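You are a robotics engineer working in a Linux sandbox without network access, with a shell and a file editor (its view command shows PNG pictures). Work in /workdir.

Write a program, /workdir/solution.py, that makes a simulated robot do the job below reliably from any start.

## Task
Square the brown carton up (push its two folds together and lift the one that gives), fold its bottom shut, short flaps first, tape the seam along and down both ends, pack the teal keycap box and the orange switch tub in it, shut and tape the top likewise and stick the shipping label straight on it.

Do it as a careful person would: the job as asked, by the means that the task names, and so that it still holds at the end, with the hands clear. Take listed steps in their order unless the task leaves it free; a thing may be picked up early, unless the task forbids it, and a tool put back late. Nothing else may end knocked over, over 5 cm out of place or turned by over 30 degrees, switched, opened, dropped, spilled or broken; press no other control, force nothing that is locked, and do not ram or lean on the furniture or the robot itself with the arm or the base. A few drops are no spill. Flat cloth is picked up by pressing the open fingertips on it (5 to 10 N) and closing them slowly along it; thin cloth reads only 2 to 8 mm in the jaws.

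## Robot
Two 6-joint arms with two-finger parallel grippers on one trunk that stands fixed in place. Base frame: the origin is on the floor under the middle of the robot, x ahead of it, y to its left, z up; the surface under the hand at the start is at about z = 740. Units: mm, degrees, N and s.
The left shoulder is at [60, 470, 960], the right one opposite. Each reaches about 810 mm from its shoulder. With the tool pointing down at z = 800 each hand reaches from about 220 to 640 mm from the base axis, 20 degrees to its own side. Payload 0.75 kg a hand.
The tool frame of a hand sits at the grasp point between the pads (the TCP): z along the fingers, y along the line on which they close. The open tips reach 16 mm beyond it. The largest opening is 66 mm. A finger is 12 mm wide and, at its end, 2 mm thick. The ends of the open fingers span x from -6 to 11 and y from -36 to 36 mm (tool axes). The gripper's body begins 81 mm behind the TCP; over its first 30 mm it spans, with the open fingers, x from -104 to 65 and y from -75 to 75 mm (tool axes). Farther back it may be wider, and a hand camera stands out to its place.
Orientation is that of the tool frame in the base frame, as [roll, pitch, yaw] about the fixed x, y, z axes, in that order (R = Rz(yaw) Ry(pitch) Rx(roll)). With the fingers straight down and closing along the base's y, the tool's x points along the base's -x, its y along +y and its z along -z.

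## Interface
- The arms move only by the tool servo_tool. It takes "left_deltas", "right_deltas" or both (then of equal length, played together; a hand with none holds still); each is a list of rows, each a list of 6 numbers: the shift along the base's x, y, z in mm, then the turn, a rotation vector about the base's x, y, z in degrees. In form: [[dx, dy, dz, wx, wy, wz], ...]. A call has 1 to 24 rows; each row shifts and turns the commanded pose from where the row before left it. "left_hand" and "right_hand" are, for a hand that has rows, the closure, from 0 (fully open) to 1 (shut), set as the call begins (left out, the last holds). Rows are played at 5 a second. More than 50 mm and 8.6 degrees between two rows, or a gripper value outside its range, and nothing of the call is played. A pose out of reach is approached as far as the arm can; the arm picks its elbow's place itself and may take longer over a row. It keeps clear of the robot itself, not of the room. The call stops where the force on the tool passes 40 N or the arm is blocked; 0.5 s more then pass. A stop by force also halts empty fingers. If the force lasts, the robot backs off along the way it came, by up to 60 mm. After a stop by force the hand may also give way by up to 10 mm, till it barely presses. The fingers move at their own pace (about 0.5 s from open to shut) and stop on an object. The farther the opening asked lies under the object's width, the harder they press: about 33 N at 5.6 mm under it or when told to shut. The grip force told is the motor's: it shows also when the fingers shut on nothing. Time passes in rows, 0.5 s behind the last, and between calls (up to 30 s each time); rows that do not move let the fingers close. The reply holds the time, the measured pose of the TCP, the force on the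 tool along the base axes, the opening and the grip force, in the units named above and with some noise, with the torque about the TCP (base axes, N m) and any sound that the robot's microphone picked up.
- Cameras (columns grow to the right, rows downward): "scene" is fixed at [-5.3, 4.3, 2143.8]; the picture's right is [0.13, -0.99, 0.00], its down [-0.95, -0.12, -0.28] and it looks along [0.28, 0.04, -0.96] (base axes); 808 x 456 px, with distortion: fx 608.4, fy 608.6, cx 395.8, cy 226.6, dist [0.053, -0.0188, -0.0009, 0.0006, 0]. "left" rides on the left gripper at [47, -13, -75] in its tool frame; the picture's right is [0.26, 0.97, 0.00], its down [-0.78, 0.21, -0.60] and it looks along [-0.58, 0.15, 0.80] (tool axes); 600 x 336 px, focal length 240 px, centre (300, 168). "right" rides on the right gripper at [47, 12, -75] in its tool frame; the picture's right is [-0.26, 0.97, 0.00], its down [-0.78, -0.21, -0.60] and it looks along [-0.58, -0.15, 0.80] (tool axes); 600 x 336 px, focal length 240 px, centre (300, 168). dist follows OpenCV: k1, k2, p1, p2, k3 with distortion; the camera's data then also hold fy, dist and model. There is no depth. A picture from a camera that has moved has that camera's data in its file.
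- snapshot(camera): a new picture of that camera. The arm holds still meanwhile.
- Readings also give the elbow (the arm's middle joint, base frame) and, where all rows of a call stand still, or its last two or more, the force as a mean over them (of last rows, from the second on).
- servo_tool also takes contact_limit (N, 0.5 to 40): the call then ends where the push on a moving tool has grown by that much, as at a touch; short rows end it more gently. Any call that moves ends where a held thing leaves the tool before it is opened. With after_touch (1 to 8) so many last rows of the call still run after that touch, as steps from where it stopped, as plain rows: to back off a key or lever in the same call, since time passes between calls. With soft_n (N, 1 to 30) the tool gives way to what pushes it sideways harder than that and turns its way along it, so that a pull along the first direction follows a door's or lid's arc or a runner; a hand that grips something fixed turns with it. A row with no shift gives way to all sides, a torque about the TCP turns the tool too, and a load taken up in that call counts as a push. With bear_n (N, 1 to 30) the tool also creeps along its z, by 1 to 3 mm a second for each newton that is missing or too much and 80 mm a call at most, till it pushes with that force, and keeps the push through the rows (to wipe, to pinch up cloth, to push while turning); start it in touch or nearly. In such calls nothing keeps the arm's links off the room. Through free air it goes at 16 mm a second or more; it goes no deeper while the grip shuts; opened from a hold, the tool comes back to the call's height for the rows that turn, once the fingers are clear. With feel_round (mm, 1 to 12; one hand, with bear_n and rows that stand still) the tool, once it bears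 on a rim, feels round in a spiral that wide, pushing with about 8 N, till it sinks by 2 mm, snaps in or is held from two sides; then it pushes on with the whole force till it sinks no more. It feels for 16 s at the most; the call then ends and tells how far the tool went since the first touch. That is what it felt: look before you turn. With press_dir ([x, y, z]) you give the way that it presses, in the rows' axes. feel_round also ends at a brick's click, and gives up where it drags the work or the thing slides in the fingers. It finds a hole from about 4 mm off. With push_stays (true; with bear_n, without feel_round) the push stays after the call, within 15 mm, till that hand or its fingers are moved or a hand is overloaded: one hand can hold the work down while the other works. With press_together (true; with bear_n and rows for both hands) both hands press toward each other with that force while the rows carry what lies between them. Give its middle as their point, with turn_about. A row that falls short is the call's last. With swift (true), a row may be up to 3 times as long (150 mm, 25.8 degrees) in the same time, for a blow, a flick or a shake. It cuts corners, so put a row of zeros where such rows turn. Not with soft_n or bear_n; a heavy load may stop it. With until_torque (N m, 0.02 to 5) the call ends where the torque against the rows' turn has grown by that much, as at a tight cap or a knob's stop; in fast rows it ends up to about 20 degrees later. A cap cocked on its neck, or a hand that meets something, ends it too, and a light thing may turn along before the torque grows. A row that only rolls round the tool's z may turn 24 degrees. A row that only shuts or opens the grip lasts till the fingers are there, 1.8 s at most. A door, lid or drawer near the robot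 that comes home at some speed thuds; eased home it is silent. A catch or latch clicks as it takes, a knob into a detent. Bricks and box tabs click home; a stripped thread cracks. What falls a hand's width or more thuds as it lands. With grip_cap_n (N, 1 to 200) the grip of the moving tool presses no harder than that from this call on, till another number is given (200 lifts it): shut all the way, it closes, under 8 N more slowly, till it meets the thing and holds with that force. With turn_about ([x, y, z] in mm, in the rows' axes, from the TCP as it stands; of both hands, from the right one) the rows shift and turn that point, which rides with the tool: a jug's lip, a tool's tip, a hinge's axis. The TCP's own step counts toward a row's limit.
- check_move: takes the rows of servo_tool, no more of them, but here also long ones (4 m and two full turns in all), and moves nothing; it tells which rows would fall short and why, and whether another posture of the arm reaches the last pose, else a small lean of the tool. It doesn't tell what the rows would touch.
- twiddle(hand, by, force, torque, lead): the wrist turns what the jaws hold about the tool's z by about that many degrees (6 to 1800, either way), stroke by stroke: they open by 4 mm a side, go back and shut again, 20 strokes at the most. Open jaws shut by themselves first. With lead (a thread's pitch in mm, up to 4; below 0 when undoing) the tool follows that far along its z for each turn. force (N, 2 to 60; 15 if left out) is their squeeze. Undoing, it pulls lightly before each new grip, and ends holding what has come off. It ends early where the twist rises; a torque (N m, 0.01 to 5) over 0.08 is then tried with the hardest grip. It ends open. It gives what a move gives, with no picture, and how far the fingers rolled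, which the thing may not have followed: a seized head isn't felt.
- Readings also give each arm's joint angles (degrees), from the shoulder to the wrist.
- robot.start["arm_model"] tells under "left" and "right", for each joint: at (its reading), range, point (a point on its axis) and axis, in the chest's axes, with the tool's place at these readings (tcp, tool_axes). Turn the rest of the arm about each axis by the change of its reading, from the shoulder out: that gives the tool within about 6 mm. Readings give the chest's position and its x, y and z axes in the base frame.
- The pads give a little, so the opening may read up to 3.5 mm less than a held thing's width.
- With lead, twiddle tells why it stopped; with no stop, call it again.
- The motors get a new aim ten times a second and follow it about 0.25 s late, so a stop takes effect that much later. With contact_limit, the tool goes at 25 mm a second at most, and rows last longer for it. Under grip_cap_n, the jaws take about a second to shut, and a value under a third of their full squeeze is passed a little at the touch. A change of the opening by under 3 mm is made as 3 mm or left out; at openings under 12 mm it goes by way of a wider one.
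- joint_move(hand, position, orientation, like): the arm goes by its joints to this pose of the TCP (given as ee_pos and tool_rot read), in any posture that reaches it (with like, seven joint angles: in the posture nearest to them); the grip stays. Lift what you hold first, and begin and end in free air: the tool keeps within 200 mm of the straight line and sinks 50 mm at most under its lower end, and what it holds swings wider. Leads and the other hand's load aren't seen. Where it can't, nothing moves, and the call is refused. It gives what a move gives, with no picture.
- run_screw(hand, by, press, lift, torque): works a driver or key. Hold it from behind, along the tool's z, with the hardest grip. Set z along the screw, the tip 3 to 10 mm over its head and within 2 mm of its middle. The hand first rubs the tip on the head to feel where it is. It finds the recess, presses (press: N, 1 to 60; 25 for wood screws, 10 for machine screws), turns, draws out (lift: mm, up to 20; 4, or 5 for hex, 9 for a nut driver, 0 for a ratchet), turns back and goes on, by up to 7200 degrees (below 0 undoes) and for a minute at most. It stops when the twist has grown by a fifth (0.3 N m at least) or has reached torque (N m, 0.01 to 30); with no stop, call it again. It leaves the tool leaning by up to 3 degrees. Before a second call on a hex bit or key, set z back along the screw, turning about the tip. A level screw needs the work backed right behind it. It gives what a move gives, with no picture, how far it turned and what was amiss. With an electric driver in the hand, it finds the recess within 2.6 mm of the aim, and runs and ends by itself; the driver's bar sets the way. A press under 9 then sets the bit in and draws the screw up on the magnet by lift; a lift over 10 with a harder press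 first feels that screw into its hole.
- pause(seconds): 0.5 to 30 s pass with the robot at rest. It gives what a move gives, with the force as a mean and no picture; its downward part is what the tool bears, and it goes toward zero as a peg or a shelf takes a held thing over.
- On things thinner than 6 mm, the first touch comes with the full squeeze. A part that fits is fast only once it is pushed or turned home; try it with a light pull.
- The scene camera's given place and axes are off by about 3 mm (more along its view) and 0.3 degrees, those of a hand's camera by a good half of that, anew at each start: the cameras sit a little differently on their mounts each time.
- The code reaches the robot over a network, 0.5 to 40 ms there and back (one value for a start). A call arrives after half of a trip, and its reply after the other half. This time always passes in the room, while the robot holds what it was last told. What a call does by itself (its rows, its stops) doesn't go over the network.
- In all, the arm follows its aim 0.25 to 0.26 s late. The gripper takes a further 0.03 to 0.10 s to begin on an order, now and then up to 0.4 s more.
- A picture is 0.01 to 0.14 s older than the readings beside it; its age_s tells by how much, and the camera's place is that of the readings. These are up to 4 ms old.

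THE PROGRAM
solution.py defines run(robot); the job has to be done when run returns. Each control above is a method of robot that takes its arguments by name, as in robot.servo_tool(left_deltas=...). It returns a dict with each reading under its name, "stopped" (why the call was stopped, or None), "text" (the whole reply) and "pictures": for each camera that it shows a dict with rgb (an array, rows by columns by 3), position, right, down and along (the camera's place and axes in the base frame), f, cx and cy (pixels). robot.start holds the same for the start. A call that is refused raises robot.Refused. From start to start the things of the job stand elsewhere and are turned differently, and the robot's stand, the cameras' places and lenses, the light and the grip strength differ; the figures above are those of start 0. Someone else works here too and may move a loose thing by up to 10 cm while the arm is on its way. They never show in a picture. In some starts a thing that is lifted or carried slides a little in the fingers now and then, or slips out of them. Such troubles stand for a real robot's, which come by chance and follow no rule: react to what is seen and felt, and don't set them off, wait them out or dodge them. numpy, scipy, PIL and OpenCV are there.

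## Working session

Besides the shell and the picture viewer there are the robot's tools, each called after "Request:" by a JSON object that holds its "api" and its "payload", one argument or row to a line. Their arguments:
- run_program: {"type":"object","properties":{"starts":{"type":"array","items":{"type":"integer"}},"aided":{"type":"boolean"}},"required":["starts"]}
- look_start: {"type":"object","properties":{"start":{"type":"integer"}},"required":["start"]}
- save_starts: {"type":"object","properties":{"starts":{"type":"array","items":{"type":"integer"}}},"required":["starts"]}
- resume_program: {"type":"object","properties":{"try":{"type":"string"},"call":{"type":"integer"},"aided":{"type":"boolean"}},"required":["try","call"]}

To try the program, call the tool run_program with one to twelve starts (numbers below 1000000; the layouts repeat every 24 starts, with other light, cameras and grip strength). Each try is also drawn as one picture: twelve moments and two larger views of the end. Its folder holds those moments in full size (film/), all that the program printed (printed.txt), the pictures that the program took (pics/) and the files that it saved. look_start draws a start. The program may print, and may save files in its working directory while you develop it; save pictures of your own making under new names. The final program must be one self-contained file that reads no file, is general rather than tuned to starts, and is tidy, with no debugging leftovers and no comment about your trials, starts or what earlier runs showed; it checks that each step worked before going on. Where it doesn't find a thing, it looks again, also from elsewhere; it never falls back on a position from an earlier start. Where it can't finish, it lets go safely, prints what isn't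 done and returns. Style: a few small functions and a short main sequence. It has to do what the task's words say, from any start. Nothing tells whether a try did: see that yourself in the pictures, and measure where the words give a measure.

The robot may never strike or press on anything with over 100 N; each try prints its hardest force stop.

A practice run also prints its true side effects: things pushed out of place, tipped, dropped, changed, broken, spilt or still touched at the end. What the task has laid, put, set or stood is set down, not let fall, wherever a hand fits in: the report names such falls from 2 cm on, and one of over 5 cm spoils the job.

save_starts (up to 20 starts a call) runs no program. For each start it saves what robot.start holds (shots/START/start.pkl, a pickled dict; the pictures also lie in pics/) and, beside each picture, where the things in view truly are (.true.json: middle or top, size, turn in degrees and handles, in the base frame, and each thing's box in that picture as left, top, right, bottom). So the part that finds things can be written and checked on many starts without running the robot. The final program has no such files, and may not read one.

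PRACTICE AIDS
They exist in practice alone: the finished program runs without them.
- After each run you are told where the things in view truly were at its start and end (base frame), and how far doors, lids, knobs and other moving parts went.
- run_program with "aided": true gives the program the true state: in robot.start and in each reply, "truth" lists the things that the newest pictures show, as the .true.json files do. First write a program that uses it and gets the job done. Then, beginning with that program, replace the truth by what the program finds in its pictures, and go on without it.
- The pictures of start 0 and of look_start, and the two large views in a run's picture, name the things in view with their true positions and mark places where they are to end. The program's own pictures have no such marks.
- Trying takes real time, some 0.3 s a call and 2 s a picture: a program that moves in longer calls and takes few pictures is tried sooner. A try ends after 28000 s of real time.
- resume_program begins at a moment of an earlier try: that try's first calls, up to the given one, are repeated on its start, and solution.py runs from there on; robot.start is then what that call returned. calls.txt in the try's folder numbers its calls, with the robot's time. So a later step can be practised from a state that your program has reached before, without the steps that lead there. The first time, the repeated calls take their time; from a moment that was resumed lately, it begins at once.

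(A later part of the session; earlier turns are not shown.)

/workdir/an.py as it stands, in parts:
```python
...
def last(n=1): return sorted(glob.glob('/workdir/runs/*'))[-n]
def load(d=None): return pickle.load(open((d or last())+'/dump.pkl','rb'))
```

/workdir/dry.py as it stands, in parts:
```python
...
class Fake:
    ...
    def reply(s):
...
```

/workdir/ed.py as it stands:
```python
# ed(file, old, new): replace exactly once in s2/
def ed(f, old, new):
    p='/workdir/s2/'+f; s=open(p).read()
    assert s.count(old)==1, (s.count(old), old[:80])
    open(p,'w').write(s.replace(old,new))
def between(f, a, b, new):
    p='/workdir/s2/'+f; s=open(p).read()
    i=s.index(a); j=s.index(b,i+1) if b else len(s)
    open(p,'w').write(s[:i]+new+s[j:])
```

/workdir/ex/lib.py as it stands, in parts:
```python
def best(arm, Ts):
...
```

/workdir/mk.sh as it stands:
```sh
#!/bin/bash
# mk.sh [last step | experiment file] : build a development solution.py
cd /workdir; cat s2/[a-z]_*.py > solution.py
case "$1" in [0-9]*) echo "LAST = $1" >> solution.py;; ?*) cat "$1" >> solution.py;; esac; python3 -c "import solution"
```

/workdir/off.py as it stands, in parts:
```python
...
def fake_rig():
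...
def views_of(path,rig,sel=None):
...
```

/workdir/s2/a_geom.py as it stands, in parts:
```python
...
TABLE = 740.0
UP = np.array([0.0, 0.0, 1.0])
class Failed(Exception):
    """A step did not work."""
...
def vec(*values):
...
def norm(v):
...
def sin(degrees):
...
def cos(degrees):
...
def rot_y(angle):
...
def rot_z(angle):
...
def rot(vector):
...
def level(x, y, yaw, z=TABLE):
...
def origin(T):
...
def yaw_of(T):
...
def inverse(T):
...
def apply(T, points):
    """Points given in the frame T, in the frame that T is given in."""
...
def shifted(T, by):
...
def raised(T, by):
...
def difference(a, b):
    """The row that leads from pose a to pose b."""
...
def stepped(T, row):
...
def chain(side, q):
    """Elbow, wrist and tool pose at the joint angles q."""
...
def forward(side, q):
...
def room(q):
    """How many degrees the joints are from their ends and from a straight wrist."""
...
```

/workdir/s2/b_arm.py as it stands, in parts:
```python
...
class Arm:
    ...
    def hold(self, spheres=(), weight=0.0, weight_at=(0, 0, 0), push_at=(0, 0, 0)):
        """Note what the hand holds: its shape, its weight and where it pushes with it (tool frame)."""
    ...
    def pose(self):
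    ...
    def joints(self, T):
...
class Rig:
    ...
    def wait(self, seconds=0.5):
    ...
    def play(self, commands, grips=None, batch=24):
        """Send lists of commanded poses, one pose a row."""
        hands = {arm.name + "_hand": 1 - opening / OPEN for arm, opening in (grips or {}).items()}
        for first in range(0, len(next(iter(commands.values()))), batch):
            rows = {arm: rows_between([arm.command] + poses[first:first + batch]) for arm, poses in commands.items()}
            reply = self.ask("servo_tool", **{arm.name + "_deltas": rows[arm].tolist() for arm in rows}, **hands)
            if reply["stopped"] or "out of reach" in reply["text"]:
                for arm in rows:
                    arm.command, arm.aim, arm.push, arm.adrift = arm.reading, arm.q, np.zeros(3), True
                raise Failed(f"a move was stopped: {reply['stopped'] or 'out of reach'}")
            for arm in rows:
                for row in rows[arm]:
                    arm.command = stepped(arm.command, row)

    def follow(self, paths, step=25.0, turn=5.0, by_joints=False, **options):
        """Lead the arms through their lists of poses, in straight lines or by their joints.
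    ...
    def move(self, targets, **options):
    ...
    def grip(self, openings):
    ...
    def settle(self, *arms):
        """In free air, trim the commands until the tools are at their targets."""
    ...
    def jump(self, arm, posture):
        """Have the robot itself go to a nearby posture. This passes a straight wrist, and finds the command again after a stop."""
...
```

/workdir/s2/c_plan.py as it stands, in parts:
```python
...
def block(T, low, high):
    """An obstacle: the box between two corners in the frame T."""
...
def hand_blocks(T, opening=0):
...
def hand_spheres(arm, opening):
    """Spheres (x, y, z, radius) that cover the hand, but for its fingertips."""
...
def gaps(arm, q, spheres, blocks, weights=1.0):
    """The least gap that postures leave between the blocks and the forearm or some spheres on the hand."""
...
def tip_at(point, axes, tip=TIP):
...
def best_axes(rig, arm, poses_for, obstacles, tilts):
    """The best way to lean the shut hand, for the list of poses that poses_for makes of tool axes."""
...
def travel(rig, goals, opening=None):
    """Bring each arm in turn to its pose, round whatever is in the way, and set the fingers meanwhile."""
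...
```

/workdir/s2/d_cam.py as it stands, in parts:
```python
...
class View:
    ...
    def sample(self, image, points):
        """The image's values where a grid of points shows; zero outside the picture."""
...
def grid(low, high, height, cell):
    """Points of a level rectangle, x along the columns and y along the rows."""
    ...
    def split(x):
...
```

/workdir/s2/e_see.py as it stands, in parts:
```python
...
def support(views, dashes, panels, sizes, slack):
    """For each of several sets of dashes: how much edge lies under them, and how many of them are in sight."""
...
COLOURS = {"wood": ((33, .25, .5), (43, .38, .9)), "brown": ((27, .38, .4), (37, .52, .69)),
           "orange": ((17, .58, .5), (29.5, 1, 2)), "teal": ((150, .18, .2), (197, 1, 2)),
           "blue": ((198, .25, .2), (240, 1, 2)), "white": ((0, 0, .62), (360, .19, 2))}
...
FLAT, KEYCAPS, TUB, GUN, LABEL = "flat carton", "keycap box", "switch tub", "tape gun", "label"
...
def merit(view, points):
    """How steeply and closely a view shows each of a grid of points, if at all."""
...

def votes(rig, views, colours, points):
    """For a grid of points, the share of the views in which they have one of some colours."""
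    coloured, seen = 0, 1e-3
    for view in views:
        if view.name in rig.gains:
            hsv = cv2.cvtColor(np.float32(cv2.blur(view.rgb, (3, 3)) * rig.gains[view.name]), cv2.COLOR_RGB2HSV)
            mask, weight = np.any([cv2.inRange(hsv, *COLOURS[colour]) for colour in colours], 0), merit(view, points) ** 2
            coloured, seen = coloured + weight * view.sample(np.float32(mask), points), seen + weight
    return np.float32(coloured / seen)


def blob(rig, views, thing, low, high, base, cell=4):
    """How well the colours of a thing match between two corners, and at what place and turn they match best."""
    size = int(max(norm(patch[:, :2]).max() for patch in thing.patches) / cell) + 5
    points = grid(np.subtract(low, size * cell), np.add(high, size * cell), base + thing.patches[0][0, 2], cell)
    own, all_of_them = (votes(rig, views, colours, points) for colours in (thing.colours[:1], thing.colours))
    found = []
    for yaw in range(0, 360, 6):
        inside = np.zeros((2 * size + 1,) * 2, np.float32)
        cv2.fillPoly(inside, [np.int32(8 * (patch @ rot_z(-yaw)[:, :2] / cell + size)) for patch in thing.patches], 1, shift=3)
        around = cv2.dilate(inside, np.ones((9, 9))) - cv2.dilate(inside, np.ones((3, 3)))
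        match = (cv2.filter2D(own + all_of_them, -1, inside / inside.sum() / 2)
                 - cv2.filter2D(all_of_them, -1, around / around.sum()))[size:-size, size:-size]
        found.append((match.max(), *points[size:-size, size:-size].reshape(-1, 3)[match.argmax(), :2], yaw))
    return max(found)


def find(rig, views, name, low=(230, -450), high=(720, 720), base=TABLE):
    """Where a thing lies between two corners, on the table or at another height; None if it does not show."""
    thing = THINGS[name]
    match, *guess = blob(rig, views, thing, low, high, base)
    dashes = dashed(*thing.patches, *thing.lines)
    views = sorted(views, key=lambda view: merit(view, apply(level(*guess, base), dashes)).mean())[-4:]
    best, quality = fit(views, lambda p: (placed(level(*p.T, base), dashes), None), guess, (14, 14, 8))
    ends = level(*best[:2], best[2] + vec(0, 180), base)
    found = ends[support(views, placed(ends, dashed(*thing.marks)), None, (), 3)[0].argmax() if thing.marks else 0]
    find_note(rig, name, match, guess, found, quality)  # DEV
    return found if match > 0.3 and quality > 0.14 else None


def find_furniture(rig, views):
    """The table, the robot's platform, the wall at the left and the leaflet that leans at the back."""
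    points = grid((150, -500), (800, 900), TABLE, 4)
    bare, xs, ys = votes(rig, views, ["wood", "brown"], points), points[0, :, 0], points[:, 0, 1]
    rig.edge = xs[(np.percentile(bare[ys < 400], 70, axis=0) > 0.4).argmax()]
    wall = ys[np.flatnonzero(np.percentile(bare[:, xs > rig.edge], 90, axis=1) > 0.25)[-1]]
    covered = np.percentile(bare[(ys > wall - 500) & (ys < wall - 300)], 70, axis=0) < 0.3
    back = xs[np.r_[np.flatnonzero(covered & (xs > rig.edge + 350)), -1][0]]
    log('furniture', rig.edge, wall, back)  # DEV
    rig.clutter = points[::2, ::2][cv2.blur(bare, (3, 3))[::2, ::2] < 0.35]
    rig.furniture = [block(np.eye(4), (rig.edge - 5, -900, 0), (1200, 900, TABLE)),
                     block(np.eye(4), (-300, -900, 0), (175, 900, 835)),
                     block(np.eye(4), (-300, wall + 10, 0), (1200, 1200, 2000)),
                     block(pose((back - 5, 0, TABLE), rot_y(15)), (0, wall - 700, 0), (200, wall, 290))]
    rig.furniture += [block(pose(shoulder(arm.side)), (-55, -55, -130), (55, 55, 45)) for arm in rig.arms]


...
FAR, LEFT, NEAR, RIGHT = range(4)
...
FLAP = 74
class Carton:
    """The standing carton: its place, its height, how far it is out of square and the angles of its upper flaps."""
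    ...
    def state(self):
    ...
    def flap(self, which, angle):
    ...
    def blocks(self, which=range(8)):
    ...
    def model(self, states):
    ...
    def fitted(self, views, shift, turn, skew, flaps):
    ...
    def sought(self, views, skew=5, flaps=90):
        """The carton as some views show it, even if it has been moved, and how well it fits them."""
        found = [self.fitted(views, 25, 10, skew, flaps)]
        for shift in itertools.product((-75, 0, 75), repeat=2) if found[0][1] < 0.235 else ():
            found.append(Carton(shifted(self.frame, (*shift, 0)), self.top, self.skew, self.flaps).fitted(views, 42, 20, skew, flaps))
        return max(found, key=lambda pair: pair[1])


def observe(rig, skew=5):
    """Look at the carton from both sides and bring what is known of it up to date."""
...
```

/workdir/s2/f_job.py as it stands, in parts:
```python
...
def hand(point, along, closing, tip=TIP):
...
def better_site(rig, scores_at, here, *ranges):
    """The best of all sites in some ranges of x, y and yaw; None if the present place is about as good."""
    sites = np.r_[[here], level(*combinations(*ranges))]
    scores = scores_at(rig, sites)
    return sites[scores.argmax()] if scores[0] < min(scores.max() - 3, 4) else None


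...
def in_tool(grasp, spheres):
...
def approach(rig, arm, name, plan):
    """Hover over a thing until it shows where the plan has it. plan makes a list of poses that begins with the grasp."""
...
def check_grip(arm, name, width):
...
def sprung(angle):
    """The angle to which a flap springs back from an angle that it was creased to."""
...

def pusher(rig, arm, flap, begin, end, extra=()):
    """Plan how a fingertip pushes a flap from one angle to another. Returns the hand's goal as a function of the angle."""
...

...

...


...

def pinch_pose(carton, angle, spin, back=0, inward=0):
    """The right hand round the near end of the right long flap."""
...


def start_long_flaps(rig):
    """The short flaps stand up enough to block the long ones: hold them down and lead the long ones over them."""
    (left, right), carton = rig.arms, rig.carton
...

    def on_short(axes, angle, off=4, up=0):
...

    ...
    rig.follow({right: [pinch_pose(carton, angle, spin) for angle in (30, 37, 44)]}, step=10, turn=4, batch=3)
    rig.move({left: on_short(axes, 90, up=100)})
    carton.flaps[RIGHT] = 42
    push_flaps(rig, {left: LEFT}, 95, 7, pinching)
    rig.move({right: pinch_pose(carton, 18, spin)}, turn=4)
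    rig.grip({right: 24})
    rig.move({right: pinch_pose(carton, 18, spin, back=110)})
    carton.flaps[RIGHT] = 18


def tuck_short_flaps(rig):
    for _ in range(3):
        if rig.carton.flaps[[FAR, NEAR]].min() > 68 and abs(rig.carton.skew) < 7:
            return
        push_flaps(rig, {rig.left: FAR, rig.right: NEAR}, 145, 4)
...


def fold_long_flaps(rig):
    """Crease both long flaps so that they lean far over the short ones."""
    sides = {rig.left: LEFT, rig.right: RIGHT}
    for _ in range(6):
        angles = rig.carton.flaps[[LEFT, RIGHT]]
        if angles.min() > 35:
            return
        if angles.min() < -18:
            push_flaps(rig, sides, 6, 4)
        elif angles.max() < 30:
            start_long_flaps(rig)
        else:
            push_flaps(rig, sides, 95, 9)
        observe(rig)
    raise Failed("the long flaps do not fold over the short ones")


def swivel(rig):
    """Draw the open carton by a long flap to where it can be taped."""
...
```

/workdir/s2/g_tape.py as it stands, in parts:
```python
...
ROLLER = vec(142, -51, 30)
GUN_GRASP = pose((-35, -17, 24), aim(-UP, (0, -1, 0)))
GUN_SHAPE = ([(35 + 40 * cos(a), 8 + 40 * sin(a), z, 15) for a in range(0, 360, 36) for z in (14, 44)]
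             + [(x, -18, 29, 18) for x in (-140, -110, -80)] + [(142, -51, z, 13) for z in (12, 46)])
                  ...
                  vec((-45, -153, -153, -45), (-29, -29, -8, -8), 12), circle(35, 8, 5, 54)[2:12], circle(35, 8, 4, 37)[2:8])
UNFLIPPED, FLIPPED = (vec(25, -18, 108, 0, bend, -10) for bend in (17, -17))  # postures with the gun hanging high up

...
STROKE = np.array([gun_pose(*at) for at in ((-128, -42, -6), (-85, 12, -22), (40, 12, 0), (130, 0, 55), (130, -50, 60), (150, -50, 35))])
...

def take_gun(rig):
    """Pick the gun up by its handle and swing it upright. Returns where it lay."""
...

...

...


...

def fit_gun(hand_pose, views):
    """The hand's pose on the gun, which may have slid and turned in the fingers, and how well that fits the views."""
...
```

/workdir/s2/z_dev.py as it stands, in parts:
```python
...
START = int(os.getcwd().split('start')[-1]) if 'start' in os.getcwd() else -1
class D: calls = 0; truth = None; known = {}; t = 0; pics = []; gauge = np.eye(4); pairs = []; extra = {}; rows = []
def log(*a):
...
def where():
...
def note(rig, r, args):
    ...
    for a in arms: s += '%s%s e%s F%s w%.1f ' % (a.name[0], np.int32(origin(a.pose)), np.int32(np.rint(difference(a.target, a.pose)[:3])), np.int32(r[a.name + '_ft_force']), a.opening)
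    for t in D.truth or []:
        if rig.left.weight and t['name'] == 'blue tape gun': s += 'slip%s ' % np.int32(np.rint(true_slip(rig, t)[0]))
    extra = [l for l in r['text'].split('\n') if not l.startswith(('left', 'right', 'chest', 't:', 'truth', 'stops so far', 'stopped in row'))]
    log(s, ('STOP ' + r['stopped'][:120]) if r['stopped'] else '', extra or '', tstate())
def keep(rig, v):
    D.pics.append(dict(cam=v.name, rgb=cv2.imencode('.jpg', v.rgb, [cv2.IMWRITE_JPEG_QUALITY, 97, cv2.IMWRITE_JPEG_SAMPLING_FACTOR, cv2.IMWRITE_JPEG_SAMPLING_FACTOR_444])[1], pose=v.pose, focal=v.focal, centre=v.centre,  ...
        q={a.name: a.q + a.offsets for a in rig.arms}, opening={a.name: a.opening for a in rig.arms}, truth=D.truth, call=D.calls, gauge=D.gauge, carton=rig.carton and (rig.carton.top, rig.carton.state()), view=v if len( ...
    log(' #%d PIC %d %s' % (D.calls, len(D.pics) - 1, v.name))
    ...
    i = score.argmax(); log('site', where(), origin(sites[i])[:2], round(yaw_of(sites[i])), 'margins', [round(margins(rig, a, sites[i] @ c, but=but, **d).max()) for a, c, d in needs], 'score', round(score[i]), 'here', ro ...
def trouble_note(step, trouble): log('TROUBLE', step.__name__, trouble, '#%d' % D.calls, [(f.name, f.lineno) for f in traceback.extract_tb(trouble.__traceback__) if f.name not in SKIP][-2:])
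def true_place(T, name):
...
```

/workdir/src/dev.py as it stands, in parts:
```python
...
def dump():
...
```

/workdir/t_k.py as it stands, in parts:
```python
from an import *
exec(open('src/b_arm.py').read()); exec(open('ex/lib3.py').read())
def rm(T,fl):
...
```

View /workdir/v/a.png

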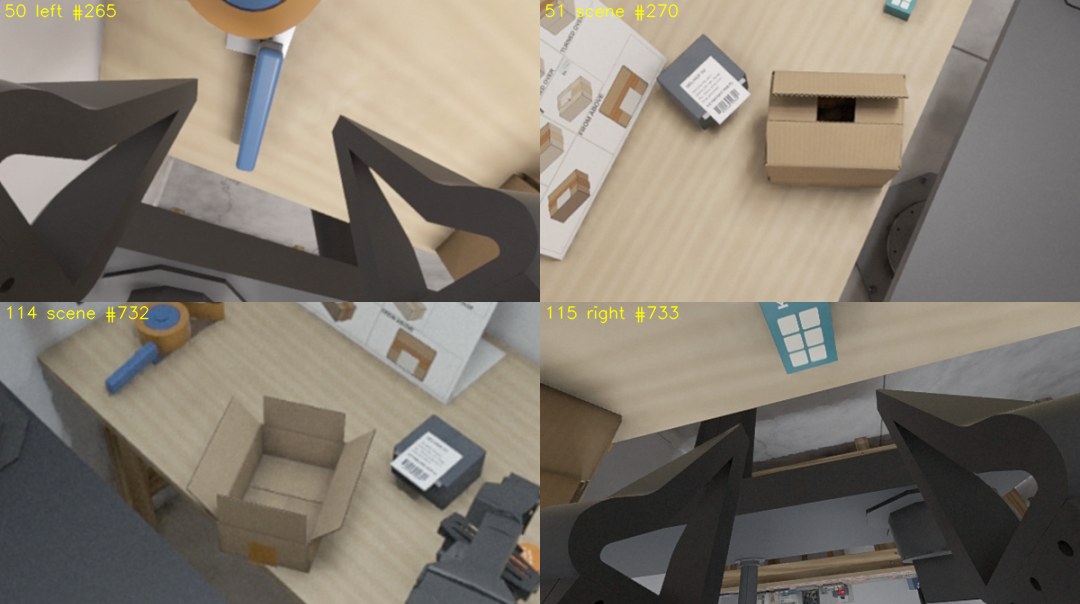

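```bash
cd /workdir; cat > t6.py <<'EOF'
from off import *
rig=fake_rig(); arm=rig.left
import os
for f in sorted(glob.glob('lay/*.pkl')):
    d=pickle.load(open(f,'rb')); G=d['places'][GUN]; q=joints(1,G@GUN_GRASP); W=d['furniture'][2]
    print(f, 'edge',d['edge'],'wall',origin(W[0])[1]-W[1][1],'gun',origin(G)[:2],round(yaw_of(G)),'q',q, 'back', origin(d['furniture'][3][0])[0]-134)
def rising(x,y,yaw,tilt):
    T=pose(axes=rot_z(yaw)@rot_y(tilt)); 
    return pose(vec(x,y,TABLE+183.5*sin(tilt)+24*cos(tilt)+tilt/8),T[...,:3,:3]@GUN_GRASP[:3,:3])
for sg in (1,-1):
  for x,y in ((400,400),(450,420),(480,450)):
    for yaw in (90,115,140):
        s=np.linspace(0,1,9); q=joints(1,rising(x,y,sg*(10+(yaw-10)*s),65*s**2))
        way=np.linspace(q[-1],UNFLIPPED,9); T=forward(1,way)
        print(sg,x,y,yaw,'room',np.round(room(q[1:]).min()),'end',np.int32(q[-1]),'maxq5',np.int32(q[:,4].max()),'wrist',np.int32(chain(1,q[-1])[1]),'gz',np.round(-T[:,2,2]*100).astype(int),'nose z',np.int32(apply(T@inverse(GUN_GRASP),(148,-46,0))[:3,2]-740))
EOF
python3 t6.py
```

```text
lay/0.pkl edge 198.0 wall 654.0 gun [438.9 505.4] 18 q [  -1.4   24.3  120.5   -0.    35.2 -163.9] back 637.1213441687723
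lay/1.pkl edge 194.0 wall 642.0 gun [411.6 510.4] 6 q [  -3.5   20.8  127.6   -0.    31.6 -177.4] back 609.1213441687723
lay/13.pkl edge 194.0 wall 650.0 gun [425.3 511. ] 11 q [  -3.    22.5  124.2   -0.    33.3 -172.1] back 673.1213441687723
lay/17.pkl edge 250.0 wall 798.0 gun [530.5 642.4] 1 q [-19.6  38.5  91.7  -0.   49.8 161.4] back 733.1213441687723
lay/2.pkl edge 294.0 wall 630.0 gun [482.4 480.7] 10 q [   1.8   29.1  110.9   -0.    40.1 -168.4] back 777.1213441687723
lay/21.pkl edge 198.0 wall 650.0 gun [440.7 481.4] 39 q [   3.7   25.9  117.2   -0.    36.9 -137.7] back 633.1213441687723
lay/3.pkl edge 250.0 wall 650.0 gun [452.7 524.9] 14 q [  -4.7   25.9  117.3   -0.    36.8 -170.2] back 733.1213441687723
lay/4.pkl edge 306.0 wall 650.0 gun [511.8 536.7] 10 q [  -6.    33.   102.8   -0.    44.2 -176.1] back 741.1213441687723
lay/5.pkl edge 198.0 wall 754.0 gun [435.5 601.8] 14 q [-17.1  25.6 117.9  -0.   36.5 177.3] back 661.1213441687723
lay/6.pkl edge 198.0 wall 758.0 gun [413.  614.9] 11 q [-20.7  23.5 122.   -0.   34.4 170.3] back 661.1213441687723
lay/8.pkl edge 250.0 wall 722.0 gun [537.8 531.3] 30 q [  -3.7   37.7   93.4   -0.    48.9 -154.1] back 741.1213441687723
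1 400 400 90 room 25.0 end [ -18   18  118   60   83 -138] maxq5 83 wrist [ 400  581 1009] gz [42 61 76 84 86 81 69 51 29] nose z [ 8 18 45]
1 400 400 115 room 25.0 end [ -19    7  135   78   67 -139] maxq5 67 wrist [ 323  564 1009] gz [42 57 70 77 80 76 65 49 29] nose z [ 8 16 37]
1 400 400 140 room 24.0 end [ -12   -2  150  107   49 -145] maxq5 50 wrist [ 261  516 1009] gz [42 51 59 66 69 67 59 46 29] nose z [ 8 20 38]
1 450 420 90 room 22.0 end [ -18   25  104   59   86 -133] maxq5 86 wrist [ 450  601 1009] gz [42 61 75 84 86 80 68 51 29] nose z [ 8 22 52]
1 450 420 115 room 25.0 end [ -20   15  123   76   68 -134] maxq5 68 wrist [ 373  584 1009] gz [42 57 70 77 79 75 64 49 29] nose z [ 8 20 43]
1 450 420 140 room 28.0 end [ -14    5  139  103   49 -141] maxq5 55 wrist [ 311  536 1009] gz [42 51 60 66 68 66 59 46 29] nose z [ 8 22 42]
1 480 450 90 room 17.0 end [ -20   31   94   57   90 -130] maxq5 90 wrist [ 480  631 1009] gz [42 61 75 84 85 80 68 51 29] nose z [ 8 26 57]
1 480 450 115 room 20.0 end [ -22   20  114   73   71 -131] maxq5 71 wrist [ 403  614 1009] gz [42 58 70 77 79 75 64 49 29] nose z [ 8 22 48]
1 480 450 140 room 23.0 end [ -18   10  131   97   51 -137] maxq5 60 wrist [ 341  566 1009] gz [42 52 61 67 69 67 59 46 29] nose z [ 8 23 45]
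-1 400 400 90 room 3.0 end [ 36  27 102 -47  98 141] maxq5 98 wrist [ 399  218 1009] gz [42 63 79 89 91 85 72 53 29] nose z [ 8 32 68]
-1 400 400 115 room 6.0 end [ 41  17 119 -61  82 138] maxq5 82 wrist [ 323  235 1009] gz [42 61 75 84 86 81 69 51 29] nose z [ 8 26 55]
-1 400 400 140 room 9.0 end [ 42   7 136 -79  65 139] maxq5 65 wrist [ 261  283 1009] gz [42 57 69 77 79 75 65 49 29] nose z [ 8 22 45]
-1 450 420 90 room 7.0 end [ 30  31  93 -51  97 135] maxq5 97 wrist [ 450  238 1009] gz [42 62 78 87 89 83 70 52 29] nose z [ 8 34 71]
-1 450 420 115 room 10.0 end [ 34  21 112 -65  79 133] maxq5 79 wrist [ 373  255 1009] gz [42 60 73 81 83 78 67 50 29] nose z [ 8 28 57]
-1 450 420 140 room 13.0 end [ 33  10 130 -85  60 136] maxq5 63 wrist [ 311  303 1009] gz [42 55 66 73 75 72 62 48 29] nose z [ 8 25 49]
-1 480 450 90 room 12.0 end [ 25  33  90 -55  95 131] maxq5 95 wrist [ 480  268 1009] gz [42 62 76 85 87 81 69 51 29] nose z [ 8 35 71]
-1 480 450 115 room 15.0 end [ 28  22 110 -69  75 131] maxq5 75 wrist [ 403  285 1009] gz [42 59 72 79 81 76 65 49 29] nose z [ 8 29 58]
-1 480 450 140 room 18.0 end [ 25  12 128 -91  55 135] maxq5 62 wrist [ 341  333 1009] gz [42 54 64 70 72 69 60 46 29] nose z [ 8 27 51]
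```

```bash
cd /workdir; python3 - <<'EOF'
from ed import *
between('g_tape.py','def take_gun','def fit_gun','''def rising_way(rig, place, grasp=GUN_GRASP):
    """Poses in which the left hand swings the gun round and upright.

    Carried level, the gun would turn in the fingers, so its nose stays on the table until it nearly hangs."""
    lying, shares = place @ GUN_GRASP, np.linspace(0, 1, 10)
    way, tilt = -np.sign(joints(1, lying)[5]), 65 * shares
    x, y, yaw = np.linspace((*origin(lying)[:2], yaw_of(place)), (rig.edge / 2 + 300, 415 - 25 * way, 115 * way), 10).T
    handles = pose(vec(x, y, TABLE + 183 * sin(tilt) + 24 * cos(tilt) + tilt / 8), rot_z(yaw) @ rot_y(tilt))
    poses = handles @ pose(-origin(GUN_GRASP)) @ stepped(GUN_GRASP, difference(GUN_GRASP, grasp) * shares[:, None])
    return [*poses, shifted(poses[-1], (-40, 0, 230)), forward(1, UNFLIPPED)]


def hold_gun(arm, grasp):
    arm.hold(in_tool(grasp, GUN_SHAPE), 4.0, apply(inverse(grasp), (20, 0, 28)), apply(inverse(grasp), ROLLER))


def take_gun(rig):
    """Pick the gun up by its handle and let it hang from the hand. Returns where it lay."""
    arm = rig.left

    def plan(place):
        twists = np.arange(-14, 15, 2)
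        choices = place @ pose(origin(GUN_GRASP), rot_z(twists) @ GUN_GRASP[:3, :3])
        return [choices[(np.abs(twists) + 99 * (room(arm.joints(choices)) < 4)).argmin()]]

    grasp, = approach(rig, arm, GUN, plan)
    rig.move({arm: raised(grasp, 45)}, grips={arm: 50})
    rig.settle(arm)
    rig.move({arm: grasp}, step=10)
    rig.grip({arm: 0})
    check_grip(arm, GUN, 22)
    hold_gun(arm, GUN_GRASP)
    place = grasp @ inverse(GUN_GRASP)
    try:
        rig.follow({arm: rising_way(rig, place)[1:]}, step=20, turn=5)
        check_grip(arm, GUN, 22)
    finally:
        if abs(arm.opening - 22) > 6:
            arm.hold()
    del rig.places[GUN]
    rig.jump(arm, FLIPPED)
    return place


def put_gun_back(rig, place, grasp):
    arm, way = rig.left, rising_way(rig, place, grasp)
    try:
        travel(rig, {arm: forward(arm.side, FLIPPED)})
        rig.jump(arm, UNFLIPPED)
        rig.follow({arm: way[-2::-1]}, step=15, turn=4)
    finally:
        arm.hold()
        rig.places[GUN] = place
    rig.grip({arm: 50})
    rig.move({arm: raised(way[0], 100)})


''')
EOF
cat > t6.py <<'EOF'
from off import *
rig=fake_rig(); arm=rig.left
for f in sorted(glob.glob('lay/*.pkl')):
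    d=pickle.load(open(f,'rb')); rig.__dict__.update(d); G=d['places'][GUN]
    for dy in (-14,14):
        W=rising_way(rig,G@pose(axes=rot_z(dy)))
        P=np.concatenate([stepped(a,difference(a,b)*np.linspace(0,1,8 if i>8 else 2)[1:,None]) for i,(a,b) in enumerate(zip(W,W[1:]))]); q=joints(1,P)
        sp=np.r_[hand_spheres(arm,22),in_tool(GUN_GRASP,GUN_SHAPE)]
        print(f,'q6',int(q[0,5]),'room',int(room(q).min()),int(room(q[9:]).min()),'maxstep',int(np.abs(np.diff(q,axis=0)).max()),'gz',int(100*(-P[9:,2,2]).max()),'q5',int(q[:,4].max()),'gaps',[int(gaps(arm,q,sp,[b]).min()) for b in rig.furniture[1:4]+Carton(level(370,40,29),170,0,(90,45,90,45)).blocks((1,5))])
EOF
python3 t6.py
```

```text
lay/0.pkl q6 -167 room 4 4 maxstep 31 gz 42 q5 84 gaps [112, 46, 44, 183, 183]
lay/0.pkl q6 -145 room 4 4 maxstep 31 gz 42 q5 84 gaps [131, 49, 55, 172, 173]
lay/1.pkl q6 160 room 4 4 maxstep 53 gz 42 q5 102 gaps [86, 77, 67, 134, 137]
lay/1.pkl q6 -155 room 4 4 maxstep 31 gz 42 q5 84 gaps [104, 35, 44, 181, 181]
lay/13.pkl q6 164 room 4 4 maxstep 53 gz 42 q5 102 gaps [97, 85, 111, 134, 136]
lay/13.pkl q6 -151 room 4 4 maxstep 31 gz 42 q5 84 gaps [123, 43, 98, 179, 179]
lay/17.pkl q6 142 room 4 4 maxstep 52 gz 42 q5 99 gaps [153, 115, 91, 129, 128]
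lay/17.pkl q6 166 room 4 4 maxstep 52 gz 42 q5 99 gaps [153, 121, 54, 129, 128]
lay/2.pkl q6 166 room 4 4 maxstep 52 gz 42 q5 97 gaps [153, 86, 160, 120, 120]
lay/2.pkl q6 -147 room 4 4 maxstep 33 gz 42 q5 80 gaps [177, 27, 145, 160, 161]
lay/21.pkl q6 -147 room 4 4 maxstep 31 gz 42 q5 84 gaps [131, 47, 44, 165, 166]
lay/21.pkl q6 -125 room 4 4 maxstep 31 gz 42 q5 84 gaps [131, 51, 74, 152, 154]
lay/3.pkl q6 165 room 4 4 maxstep 52 gz 42 q5 99 gaps [124, 74, 139, 128, 128]
lay/3.pkl q6 -149 room 4 4 maxstep 32 gz 42 q5 82 gaps [155, 41, 133, 179, 180]
lay/4.pkl q6 160 room 4 4 maxstep 52 gz 42 q5 97 gaps [180, 62, 98, 118, 118]
lay/4.pkl q6 -153 room 4 4 maxstep 33 gz 42 q5 80 gaps [184, 38, 82, 186, 184]
lay/5.pkl q6 156 room 4 4 maxstep 53 gz 42 q5 102 gaps [106, 110, 85, 139, 139]
lay/5.pkl q6 -159 room 4 4 maxstep 31 gz 42 q5 84 gaps [131, 86, 79, 199, 184]
lay/6.pkl q6 151 room 4 4 maxstep 53 gz 42 q5 102 gaps [86, 101, 110, 139, 139]
lay/6.pkl q6 -164 room 4 4 maxstep 31 gz 42 q5 84 gaps [112, 80, 97, 199, 184]
lay/8.pkl q6 -159 room 4 4 maxstep 32 gz 42 q5 82 gaps [157, 110, 59, 185, 184]
lay/8.pkl q6 -135 room 4 4 maxstep 32 gz 42 q5 82 gaps [157, 102, 80, 180, 181]
```

```bash
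cd /workdir; python3 - <<'EOF'
from ed import *
ed('g_tape.py','UNFLIPPED, FLIPPED = (vec(25, -18, 108, 0, bend, -10) for bend in (17, -17))  # postures with the gun hanging high up','UNFLIPPED, FLIPPED = vec(25, -18, 88, 0, 35, -10), vec(25, -18, 108, 0, -17, -10)  # postures with the gun hanging high up')
ed('g_tape.py','415 - 25 * way, 115 * way)','415 - 25 * way, 125 * way - 8)')
between('e_see.py','def votes','def find(','''def votes(rig, views, colours, points):
    """For a grid of points, the share of the views in which they have one of some colours; NaN where none shows them."""
    coloured, seen = 0, 0
    for view in views:
        if view.name in rig.gains:
            hsv = cv2.cvtColor(np.float32(cv2.blur(view.rgb, (3, 3)) * rig.gains[view.name]), cv2.COLOR_RGB2HSV)
            mask, weight = np.any([cv2.inRange(hsv, *COLOURS[colour]) for colour in colours], 0), merit(view, points) ** 2
            coloured, seen = coloured + weight * view.sample(np.float32(mask), points), seen + weight
    return np.float32(coloured / np.where(seen > 0, seen, np.nan))


def blob(rig, views, thing, low, high, base, cell=4):
    """How well the colours of a thing match between two corners, and at what place and turn they match best."""
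    size = int(max(norm(patch[:, :2]).max() for patch in thing.patches) / cell) + 5
    points = grid(np.subtract(low, size * cell), np.add(high, size * cell), base + thing.patches[0][0, 2], cell)
    own, all_of_them = (votes(rig, views, colours, points) for colours in (thing.colours[:1], thing.colours))
    likely, spilling = np.nan_to_num((own + all_of_them) / 2, nan=0.35), np.nan_to_num(all_of_them)
    found = []
    for yaw in range(0, 360, 6):
        inside = np.zeros((2 * size + 1,) * 2, np.float32)
        cv2.fillPoly(inside, [np.int32(8 * (patch @ rot_z(-yaw)[:, :2] / cell + size)) for patch in thing.patches], 1, shift=3)
        around = cv2.dilate(inside, np.ones((9, 9))) - cv2.dilate(inside, np.ones((3, 3)))
        match = (cv2.filter2D(likely, -1, inside / inside.sum()) - cv2.filter2D(spilling, -1, around / around.sum()))[size:-size, size:-size]
        found.append((match.max(), *points[size:-size, size:-size].reshape(-1, 3)[match.argmax(), :2], yaw))
    return max(found)


''')
ed('e_see.py','match > 0.3 and quality','match > 0.37 and quality')
ed('e_see.py','bare, xs, ys = votes(rig, views, ["wood", "brown"], points), points','bare, xs, ys = np.nan_to_num(votes(rig, views, ["wood", "brown"], points)), points')
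between('e_see.py','        for shift in itertools.product((-75','        return max(found, key','''        if found[0][1] < 0.235:
            states = self.state() + np.random.default_rng(0).uniform(-1, 1, (16, 1500, 8)) * vec(190, 190, 60, 0, 0, 0, 0, 0)
            scores = np.array([support(views, self.model(some)[0], None, (), 9)[0] for some in states])
            hopeful = states.reshape(-1, 8)[np.argsort(-scores.ravel())[:60]]
            while len(hopeful) and len(found) < 6:
                found.append(Carton(level(*hopeful[0, :3]), self.top, self.skew, self.flaps).fitted(views, 22, 10, skew, flaps))
                hopeful = hopeful[norm(hopeful - hopeful[0]) > 25]
''')
between('f_job.py','def pusher','def pinch_pose','''class Pusher:
    """A plan for a fingertip that pushes a flap to an angle. Its methods return lists of goals for the hand."""

    def __init__(self, rig, arm, flap, end, extra=()):
        known, short, outward = rig.carton, flap in (FAR, NEAR), end < 30
        self.arm, self.flap, self.begin, self.end = arm, flap, min(known.flaps[flap], 50), end
        self.squaring = np.clip(known.skew / 8, -1, 1) * short
        self.carton = carton = Carton(known.frame, known.top, 0 if short else known.skew, known.flaps)
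        self.across = arm is rig.left and flap == RIGHT
        other_half = block(carton.flap(flap, 0), (-400, -300, 0), (-107 if short else -68 if outward else -77, 300, 400))
        near = [*extra, *carton.blocks((1, 3, 5, 7) if short else (0, 2, 4, 6) if outward else range(6 if self.across else 4))]
        near += [] if self.across else [other_half]
        keys = np.linspace(self.begin, end, 4)
        own = [[] if short or outward else [block(carton.flap(flap, angle), (-2, -107, 0), (2, 107, FLAP))] for angle in keys]
        stations = [(angle,) for angle in keys] + [(self.begin, 20, 50), (sprung(end), 20, 50)]
        self.axes = best_axes(rig, arm, lambda axes: [self.spot(axes, *station) for station in stations],
                              [near + more for more in own] + [list(extra)], (10, 20, 28) if short or outward else range(10, 71, 10))

    def spot(self, axes, angle, off=0, up=0):
        if self.end < 30:
            at = (-4 - off, 0, 56)
        elif self.flap in (FAR, NEAR):
            at = (4 + off + max(0, 45 - angle) / 4, 15 * self.squaring, 48 + max(0, 60 - angle) / 6)
        else:
            at = (4 + off + max(0, -angle) / 8, 35 * self.across, 55 + max(0, -angle) / 8)
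            axes = rot(self.carton.flap(self.flap, 0)[:3, 1] * (9 - angle / 5)) @ axes
        return tip_at(apply(self.carton.flap(self.flap, angle), at) + up * UP, axes)

    def reach(self):
        return [self.spot(self.axes, self.begin, 20, 50), self.spot(self.axes, self.begin, 18), self.spot(self.axes, self.begin, 2)]

    def bend(self, push):
        way = vec(1 if self.end < 30 else -1, -self.squaring, 0) * push
        return [(self.spot(self.axes, angle), self.carton.flap(self.flap, angle)[:3, :3] @ way * min(1, i / 3))
                for i, angle in enumerate(np.linspace(self.begin, self.end, 10))][1:]

    def release(self):
        angles = np.linspace(self.end, sprung(self.end), 4)[1:]
        return [self.spot(self.axes, angle, 6 if self.end > 100 else 20) for angle in angles] + [self.spot(self.axes, angles[-1], 20, 50)]


def push_flaps(rig, flaps, end, push, in_turn=False):
    """Push flaps to an angle, each with its hand, and let them spring back. In turn, the first is held there meanwhile."""
    pushers = [Pusher(rig, arm, flap, end) for arm, flap in flaps.items()]
    travel(rig, {pusher.arm: pusher.reach()[0] for pusher in pushers}, 0)
    for group in [[pusher] for pusher in pushers] if in_turn else [pushers]:
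        rig.move({pusher.arm: pusher.reach()[1] for pusher in group})
        rig.follow({pusher.arm: pusher.reach()[2:] + pusher.bend(push) for pusher in group}, step=10, batch=6)
    rig.wait()
    rig.follow({pusher.arm: pusher.release() for pusher in pushers}, step=14)
    rig.carton.flaps[list(flaps.values())] = sprung(end)


''')
between('f_job.py','    rig.move({left: on_short(axes, 90, up=100)})','def tuck_short','''    rig.move({left: on_short(axes, 90, up=100)})
    carton.flaps[RIGHT] = 44
    pusher = Pusher(rig, left, RIGHT, 95, pinching)
    travel(rig, {left: pusher.reach()[0]})
    rig.follow({left: pusher.reach()[1:]}, step=12)
    rig.grip({right: 16})
    rig.move({right: pinch_pose(carton, 42, spin, back=110)}, step=12)
    rig.follow({left: pusher.bend(9)}, step=10, batch=6)
    rig.follow({left: pusher.release()}, step=14)
    carton.flaps[RIGHT] = sprung(95)


''')
ed('f_job.py','''"""The short flaps stand up enough to block the long ones: hold them down and lead the long ones over them."""''','''"""The short flaps stand up enough to block the long ones: hold them down, lead one long flap over them and crease it."""''')
between('f_job.py','def fold_long_flaps','def swivel','''def fold_long_flaps(rig):
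    """Crease both long flaps so that they lean far over the short ones."""
    for _ in range(6):
        angles = rig.carton.flaps[[LEFT, RIGHT]]
        if angles.min() > 35:
            return
        sides = dict([(rig.left, LEFT), (rig.right, RIGHT)][::1 if angles[0] > angles[1] else -1])
        if angles.min() < -18:
            push_flaps(rig, sides, 6, 4)
        elif angles.max() < 30:
            start_long_flaps(rig)
        else:
            push_flaps(rig, sides, 95, 10, in_turn=True)
        observe(rig)
    raise Failed("the long flaps do not fold over the short ones")


''')
ed('f_job.py','if scores[0] < min(scores.max() - 3, 4) else None','if scores[0] < scores.max() - 5 else None')
ed('z_dev.py','''    extra = [l for l in''','''    for t in D.truth or []:
        n = t['name']
        if 'centre' in t and n.split()[-1] in ('box', 'tub', 'gun', 'carton', 'feeder', 'wall'):
            if n in D.last and norm(np.subtract(t['centre'], D.last[n][0])) > 30 and abs(t['centre'][2] - D.last[n][0][2]) < 3 and not any(len(a.held) for a in rig.arms if norm(origin(a.pose) - t['centre']) < 120) and where().split(':')[0] not in ('slide_flat', 'swivel', 'stand_up', 'take_between', 'push_folds') and n not in D.said:
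                log('MOVED', n, D.last[n], t['centre'], '#%d' % D.calls, where(), [np.int32(origin(a.pose) - D.last[n][0]) for a in rig.arms]) if D.calls - D.last[n][1] < 4 and (not n.endswith('wall') or n.split()[-2] == 'back') else 0
            D.last[n] = t['centre'], D.calls
    extra = [l for l in''')
ed('z_dev.py','class D: calls = 0;','class D: last = {}; said = (); calls = 0;')
ed('z_dev.py',"log('TROUBLE', step.__name__, trouble, '#%d' % D.calls,","log('TROUBLE', step.__name__, str(trouble)[:95], '#%d' % D.calls,")
ed('b_arm.py','''raise Failed(f"a move was stopped: {reply['stopped'] or 'out of reach'}")''','''raise Failed(f"a move fell short ({(reply['stopped'] or 'out of reach').split(';')[0].split(' (the')[0]})")''')
EOF
./mk.sh; python3 t6.py | awk 'NR%4<2'; python3 dry.py 0 2 4 6 | grep -v "site\|slide\|seam"
```

```text
lay/0.pkl q6 -167 room 7 23 maxstep 18 gz 42 q5 82 gaps [112, 46, 44, 182, 183]
lay/1.pkl q6 -155 room 19 23 maxstep 18 gz 42 q5 82 gaps [104, 35, 44, 180, 181]
lay/13.pkl q6 162 room 12 22 maxstep 27 gz 42 q5 88 gaps [98, 83, 114, 132, 157]
lay/17.pkl q6 164 room 10 22 maxstep 27 gz 42 q5 84 gaps [134, 123, 55, 156, 156]
lay/2.pkl q6 165 room 9 22 maxstep 26 gz 42 q5 81 gaps [154, 79, 163, 119, 141]
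lay/21.pkl q6 -124 room 23 23 maxstep 18 gz 42 q5 82 gaps [130, 52, 74, 152, 153]
lay/3.pkl q6 164 room 10 22 maxstep 27 gz 42 q5 84 gaps [125, 75, 141, 135, 150]
lay/4.pkl q6 -153 room 21 23 maxstep 19 gz 42 q5 78 gaps [184, 38, 82, 185, 187]
lay/5.pkl q6 154 room 20 22 maxstep 27 gz 42 q5 88 gaps [106, 110, 88, 169, 169]
lay/6.pkl q6 -164 room 10 23 maxstep 18 gz 42 q5 82 gaps [112, 79, 97, 204, 205]
lay/8.pkl q6 -159 room 15 23 maxstep 19 gz 42 q5 80 gaps [156, 110, 59, 185, 186]
start 0 edge 198.0
    plan start_long_flaps:1466 l -7
    plan start_long_flaps:1466 l -7
    calls 383 cpu 16 wedge_open/l/tape gun:3 take_gun/l/tape gun:-43
start 2 edge 294.0
    plan start_long_flaps:1466 l -9
    plan push_flaps:1427 l -8
    plan start_long_flaps:1466 l -10
    calls 378 cpu 9 take_gun/l/tape gun:-43
start 4 edge 306.0
    plan start_long_flaps:1466 l -8
    plan push_flaps:1427 l -35
    plan start_long_flaps:1466 l -8
    plan take_label:1846 r 1
    calls 383 cpu 9 take_gun/l/tape gun:-43
start 6 edge 198.0
    plan start_long_flaps:1466 l -9
    plan push_flaps:1427 l 2
    plan start_long_flaps:1466 l -10
    plan take_label:1846 r -27
```

```bash
cd /workdir; cat > t7.py <<'EOF'
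from off import *
rig=fake_rig(); rng=np.random.default_rng(1)
# hover looks
for d,idx,name in (('runs/071_start3',(49,50),GUN),('runs/071_start2',(114,115),KEYCAPS)):
    st=pickle.load(open(sorted(glob.glob(d+'/state_*'))[0],'rb')); rig.gains=st['rig']['gains']; v=views_of(d,rig,idx)
    def find_note(rig,name,m,g,f,q): print(name,round(m,2),round(q,2),origin(f),round(yaw_of(f)))
    c=vec(452,525) if name==GUN else vec(414,-343); find(rig,v,name,c-140,c+140)
for d,i in (('runs/071_start4',71),('runs/071_start4',74),('runs/071_start2',107),('runs/071_start2',104),('runs/071_start0',36),('runs/071_start0',48),('runs/071_start5',57)):
    p=pickle.load(open(d+'/dump.pkl','rb'))['pics'][i]; top,prior=p['carton']; t=p['fit'][2]; views=views_of(d,rig,[i-2,i-1,i]); s=''
    for n in range(2):
        a=rng.uniform(0,360); q0=prior+('4' not in d)*np.r_[110*cos(a),110*sin(a),rng.uniform(-25,25),0,0,0,0,0]; t0=time.time()
        c,q=Carton(level(*q0[:3]),top,q0[3],q0[4:]).sought(views,5); s+=' q%.2f %s %.0fs'%(q,np.int32(np.rint(np.nan_to_num(c.state()-t))),time.time()-t0)
        if '4' in d: break
    print(d[-1],i,s)
EOF
python3 t7.py
```

```text
4 71  q0.39 [ 2  0  1  0  3  1 -4 -1] 18s
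4 74  q0.39 [ 2  1  1  2  0 -1 -1 -3] 18s
2 107  q0.29 [ 2  1  0  1  1  0 -2  2] 16s q0.29 [ 3  0 -1 -1  2  0 -3  1] 16s
2 104  q0.25 [ 1  1  0  0 -3  3 -5  3] 20s q0.26 [  2   2   0   1  -3 -17  -4   2] 20s
0 36  q0.33 [ 0 -1  0  1  1 -1  1 -1] 19s q0.33 [ 0 -1  0  0  1  1  1 -1] 21s
0 48  q0.30 [ 1  1  0  2  6  2 -2  1] 20s q0.30 [ 1  0  1  2  3  2 -2  1] 19s
5 57  q0.26 [ 0  0  0 -1 -3  1 -5  1] 22s q0.26 [ 0  0  0 -1 -3  1 -5  1] 19s
```

```bash
cd /workdir; python3 - <<'EOF'
from ed import *
ed('f_job.py','''        known, short, outward = rig.carton, flap in (FAR, NEAR), end < 30
''','''        known, short = rig.carton, flap in (FAR, NEAR)
        self.outward = outward = end < known.flaps[flap] and end < 0
''')
ed('f_job.py','        if self.end < 30:\n','        if self.outward:\n')
ed('f_job.py','vec(1 if self.end < 30 else -1,','vec(1 if self.outward else -1,')
EOF
sed -i 's/^    def find_note/    import off\n    def fn/; s/^    c=vec(452/    off.find_note=fn; c=vec(452/; s/^for d,i in ((/sys.exit()\nfor d,i in ((/' t7.py; python3 t7.py; python3 dry.py 4 6 2>&1| grep -v "site \|slide \|seam" | tail
cat > t8.py <<'EOF'
from off import *
import off
rig=fake_rig(); rig.__dict__.update(pickle.load(open('lay/4.pkl','rb'))); arm=rig.left
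for x,y,yaw,top in ((400,5,23,170),(400,5,23,98),(356,35,31,170),(356,35,31,98)):
    c=rig.carton=Carton(level(x,y,yaw),top,2,(88,0,88,44)); spin=max((1,-1),key=lambda s:-pinch_pose(c,0,s)[2,0]); pin=hand_blocks(pinch_pose(c,42,spin))
    p=Pusher(rig,arm,RIGHT,95,pin); keys=[(44,),(61,),(78,),(95,),(44,20,50),(50,20,50)]; q=joints(1,np.array([p.spot(p.axes,*k) for k in keys])); sp=hand_spheres(arm,0)
    print('axes z',(inverse(c.frame)[:3,:3]@p.axes)[:,[2,0]].T.round(2).tolist(),'room',room(q).round(),'pinch',gaps(arm,q,sp,pin).round(),'left',gaps(arm,q,sp,c.blocks((5,))).round(),'own',[gaps(arm,q[i],sp,[block(c.flap(RIGHT,k[0]),(-2,-107,0),(2,107,FLAP))]).round() for i,k in enumerate(keys[:4])])
EOF
python3 t8.py
```

```text
tape gun 0.48 0.39 [453.4 526.5 740. ] 15
keycap box 0.5 0.28 [ 411.9 -343.2  740. ] -179
    plan push_flaps:1428 l -35
    plan start_long_flaps:1467 l -8
    plan take_label:1847 r 1
    calls 383 cpu 9 take_gun/l/tape gun:-43
start 6 edge 198.0
    plan start_long_flaps:1467 l -9
    plan push_flaps:1428 l 2
    plan start_long_flaps:1467 l -10
    plan take_label:1847 r -27
    calls 389 cpu 14 slide_flat/r/furn1:3 take_gun/l/tape gun:-43 carry/r/room:0 run_tape/l/label:2
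axes z [[0.19, -0.46, -0.87], [-0.32, 0.8, -0.5]] room [35. 32. 23. 15. 24. 31.] pinch [23. 22. 25. 26. 36. 35.] left [33. 12. -1. -6. 93. 86.] own [np.float64(-1.0), np.float64(3.0), np.float64(7.0), np.float64(11.0)]
axes z [[0.13, -0.32, -0.94], [-0.35, 0.87, -0.34]] room [24. 29. 30. 22. 14. 23.] pinch [36. 28. 30. 35. 48. 45.] left [ 51.  29.  10.   2. 111. 104.] own [np.float64(1.0), np.float64(6.0), np.float64(10.0), np.float64(14.0)]
axes z [[0.24, -0.25, -0.94], [-0.21, 0.93, -0.3]] room [36. 41. 42. 33. 21. 29.] pinch [29. 24. 18. 14. 45. 42.] left [ 53.  31.  12.   5. 112. 105.] own [np.float64(3.0), np.float64(7.0), np.float64(11.0), np.float64(14.0)]
axes z [[0.15, -0.09, -0.98], [-0.47, 0.87, -0.15]] room [25. 30. 33. 34. 13. 23.] pinch [37. 37. 36. 28. 58. 52.] left [ 78.  56.  37.  24. 126. 119.] own [np.float64(5.0), np.float64(10.0), np.float64(14.0), np.float64(16.0)]
```

```bash
cd /workdir; cat > t8.py <<'EOF'
from off import *
import off
rig=fake_rig(); rig.__dict__.update(pickle.load(open('lay/4.pkl','rb'))); arm=rig.left; rig.places.pop(FLAT); rig.places.pop(KEYCAPS); rig.places.pop(TUB)
print(origin(rig.places[LABEL]))
def pn(arm,s): off.last=s.max()
off.plan_note=pn
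for x,y,yaw in ((402,5,23),(402,35,23),(402,65,23),(402,5,31),(402,35,31),(402,65,31),(370,5,27),(370,35,27),(356,35,31)):
    c=rig.carton=Carton(level(x,y,yaw),98,-2,(0,-38,0,-38)); s=''
    for arm,f in ((rig.left,FAR),(rig.right,NEAR)):
        try: p=Pusher(rig,arm,f,145)
        except Failed: s+=' fail'; continue
        keys=[(0,),(48,),(97,),(145,),(0,20,50),(70,20,50)]; q=joints(arm.side,np.array([p.spot(p.axes,*k) for k in keys])); sp=hand_spheres(arm,0)
        s+=' | %d z%s room%s'%(off.last,(inverse(c.frame)[:3,:3]@p.axes)[:,2].round(2).tolist(),np.int32(room(q)))
    print(x,y,yaw,s,'stroke',[int(room(joints(1,raised(level(x,y,yaw),t)@STROKE@GUN_GRASP,True)).min()) for t in (98,170)])
EOF
python3 t8.py
```

```text
[ 640.2 -121.3  740. ]
402 5 23  | -33 z[-0.18, -0.43, -0.88] room[22 27 26 21 17 30] | 18 z[0.34, 0.04, -0.94] room[37 37 32 26 45 45] stroke [11, 19]
402 35 23  | -29 z[-0.29, -0.37, -0.88] room[21 27 25 20 11 30] | 19 z[0.44, 0.18, -0.88] room[25 24 20 14 32 32] stroke [12, 21]
402 65 23  fail | 19 z[0.44, 0.18, -0.88] room[28 28 24 18 35 36] stroke [14, 22]
402 5 31  | 10 z[-0.34, -0.33, -0.88] room[19 24 22 18  8 26] | 18 z[0.34, -0.01, -0.94] room[36 36 32 25 43 44] stroke [18, 17]
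402 35 31  | -1 z[-0.24, -0.4, -0.88] room[30 33 31 26 30 36] | 19 z[0.34, -0.01, -0.94] room[39 38 33 29 46 41] stroke [20, 19]
402 65 31  | -9 z[-0.41, -0.23, -0.88] room[20 26 24 20 11 29] | 19 z[0.34, -0.01, -0.94] room[42 33 27 27 48 35] stroke [21, 22]
370 5 27  | 0 z[-0.31, -0.35, -0.88] room[25 29 27 22 23 32] | 19 z[0.34, 0.02, -0.94] room[36 36 31 25 44 44] stroke [20, 19]
370 35 27  | -8 z[-0.39, -0.26, -0.88] room[22 27 26 21 17 30] | 19 z[0.34, 0.02, -0.94] room[39 39 35 29 47 43] stroke [21, 21]
356 35 31  | 18 z[-0.46, -0.11, -0.88] room[20 25 23 19 11 27] | 19 z[0.34, -0.01, -0.94] room[39 38 34 28 46 44] stroke [26, 20]
```

```bash
cd /workdir; python3 - <<'EOF'
from ed import *
ed('f_job.py','(-107 if short else -68 if outward else -77, 300, 400))','(-107, 90, 400) if short else (-68 if outward else -77, 300, 400))')
EOF
python3 t8.py | cut -c1-60; ./mk.sh
```

```text
[ 640.2 -121.3  740. ]
402 5 23  | 10 z[-0.18, -0.43, -0.88] room[22 27 26 21 16 30
402 35 23  | 10 z[-0.18, -0.43, -0.88] room[27 31 29 24 25 3
402 65 23  | 13 z[-0.21, -0.27, -0.94] room[22 29 27 23 12 3
402 5 31  | 12 z[-0.24, -0.4, -0.88] room[26 29 27 23 25 32]
402 35 31  | 18 z[-0.34, -0.33, -0.88] room[24 28 26 22 22 3
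402 65 31  | 18 z[-0.34, -0.33, -0.88] room[28 32 30 25 26 3
370 5 27  | 18 z[-0.23, -0.25, -0.94] room[22 27 25 21 15 29
370 35 27  | 18 z[-0.29, -0.19, -0.94] room[22 27 26 21 13 2
356 35 31  | 18 z[-0.34, -0.33, -0.88] room[33 36 33 28 33 3
```

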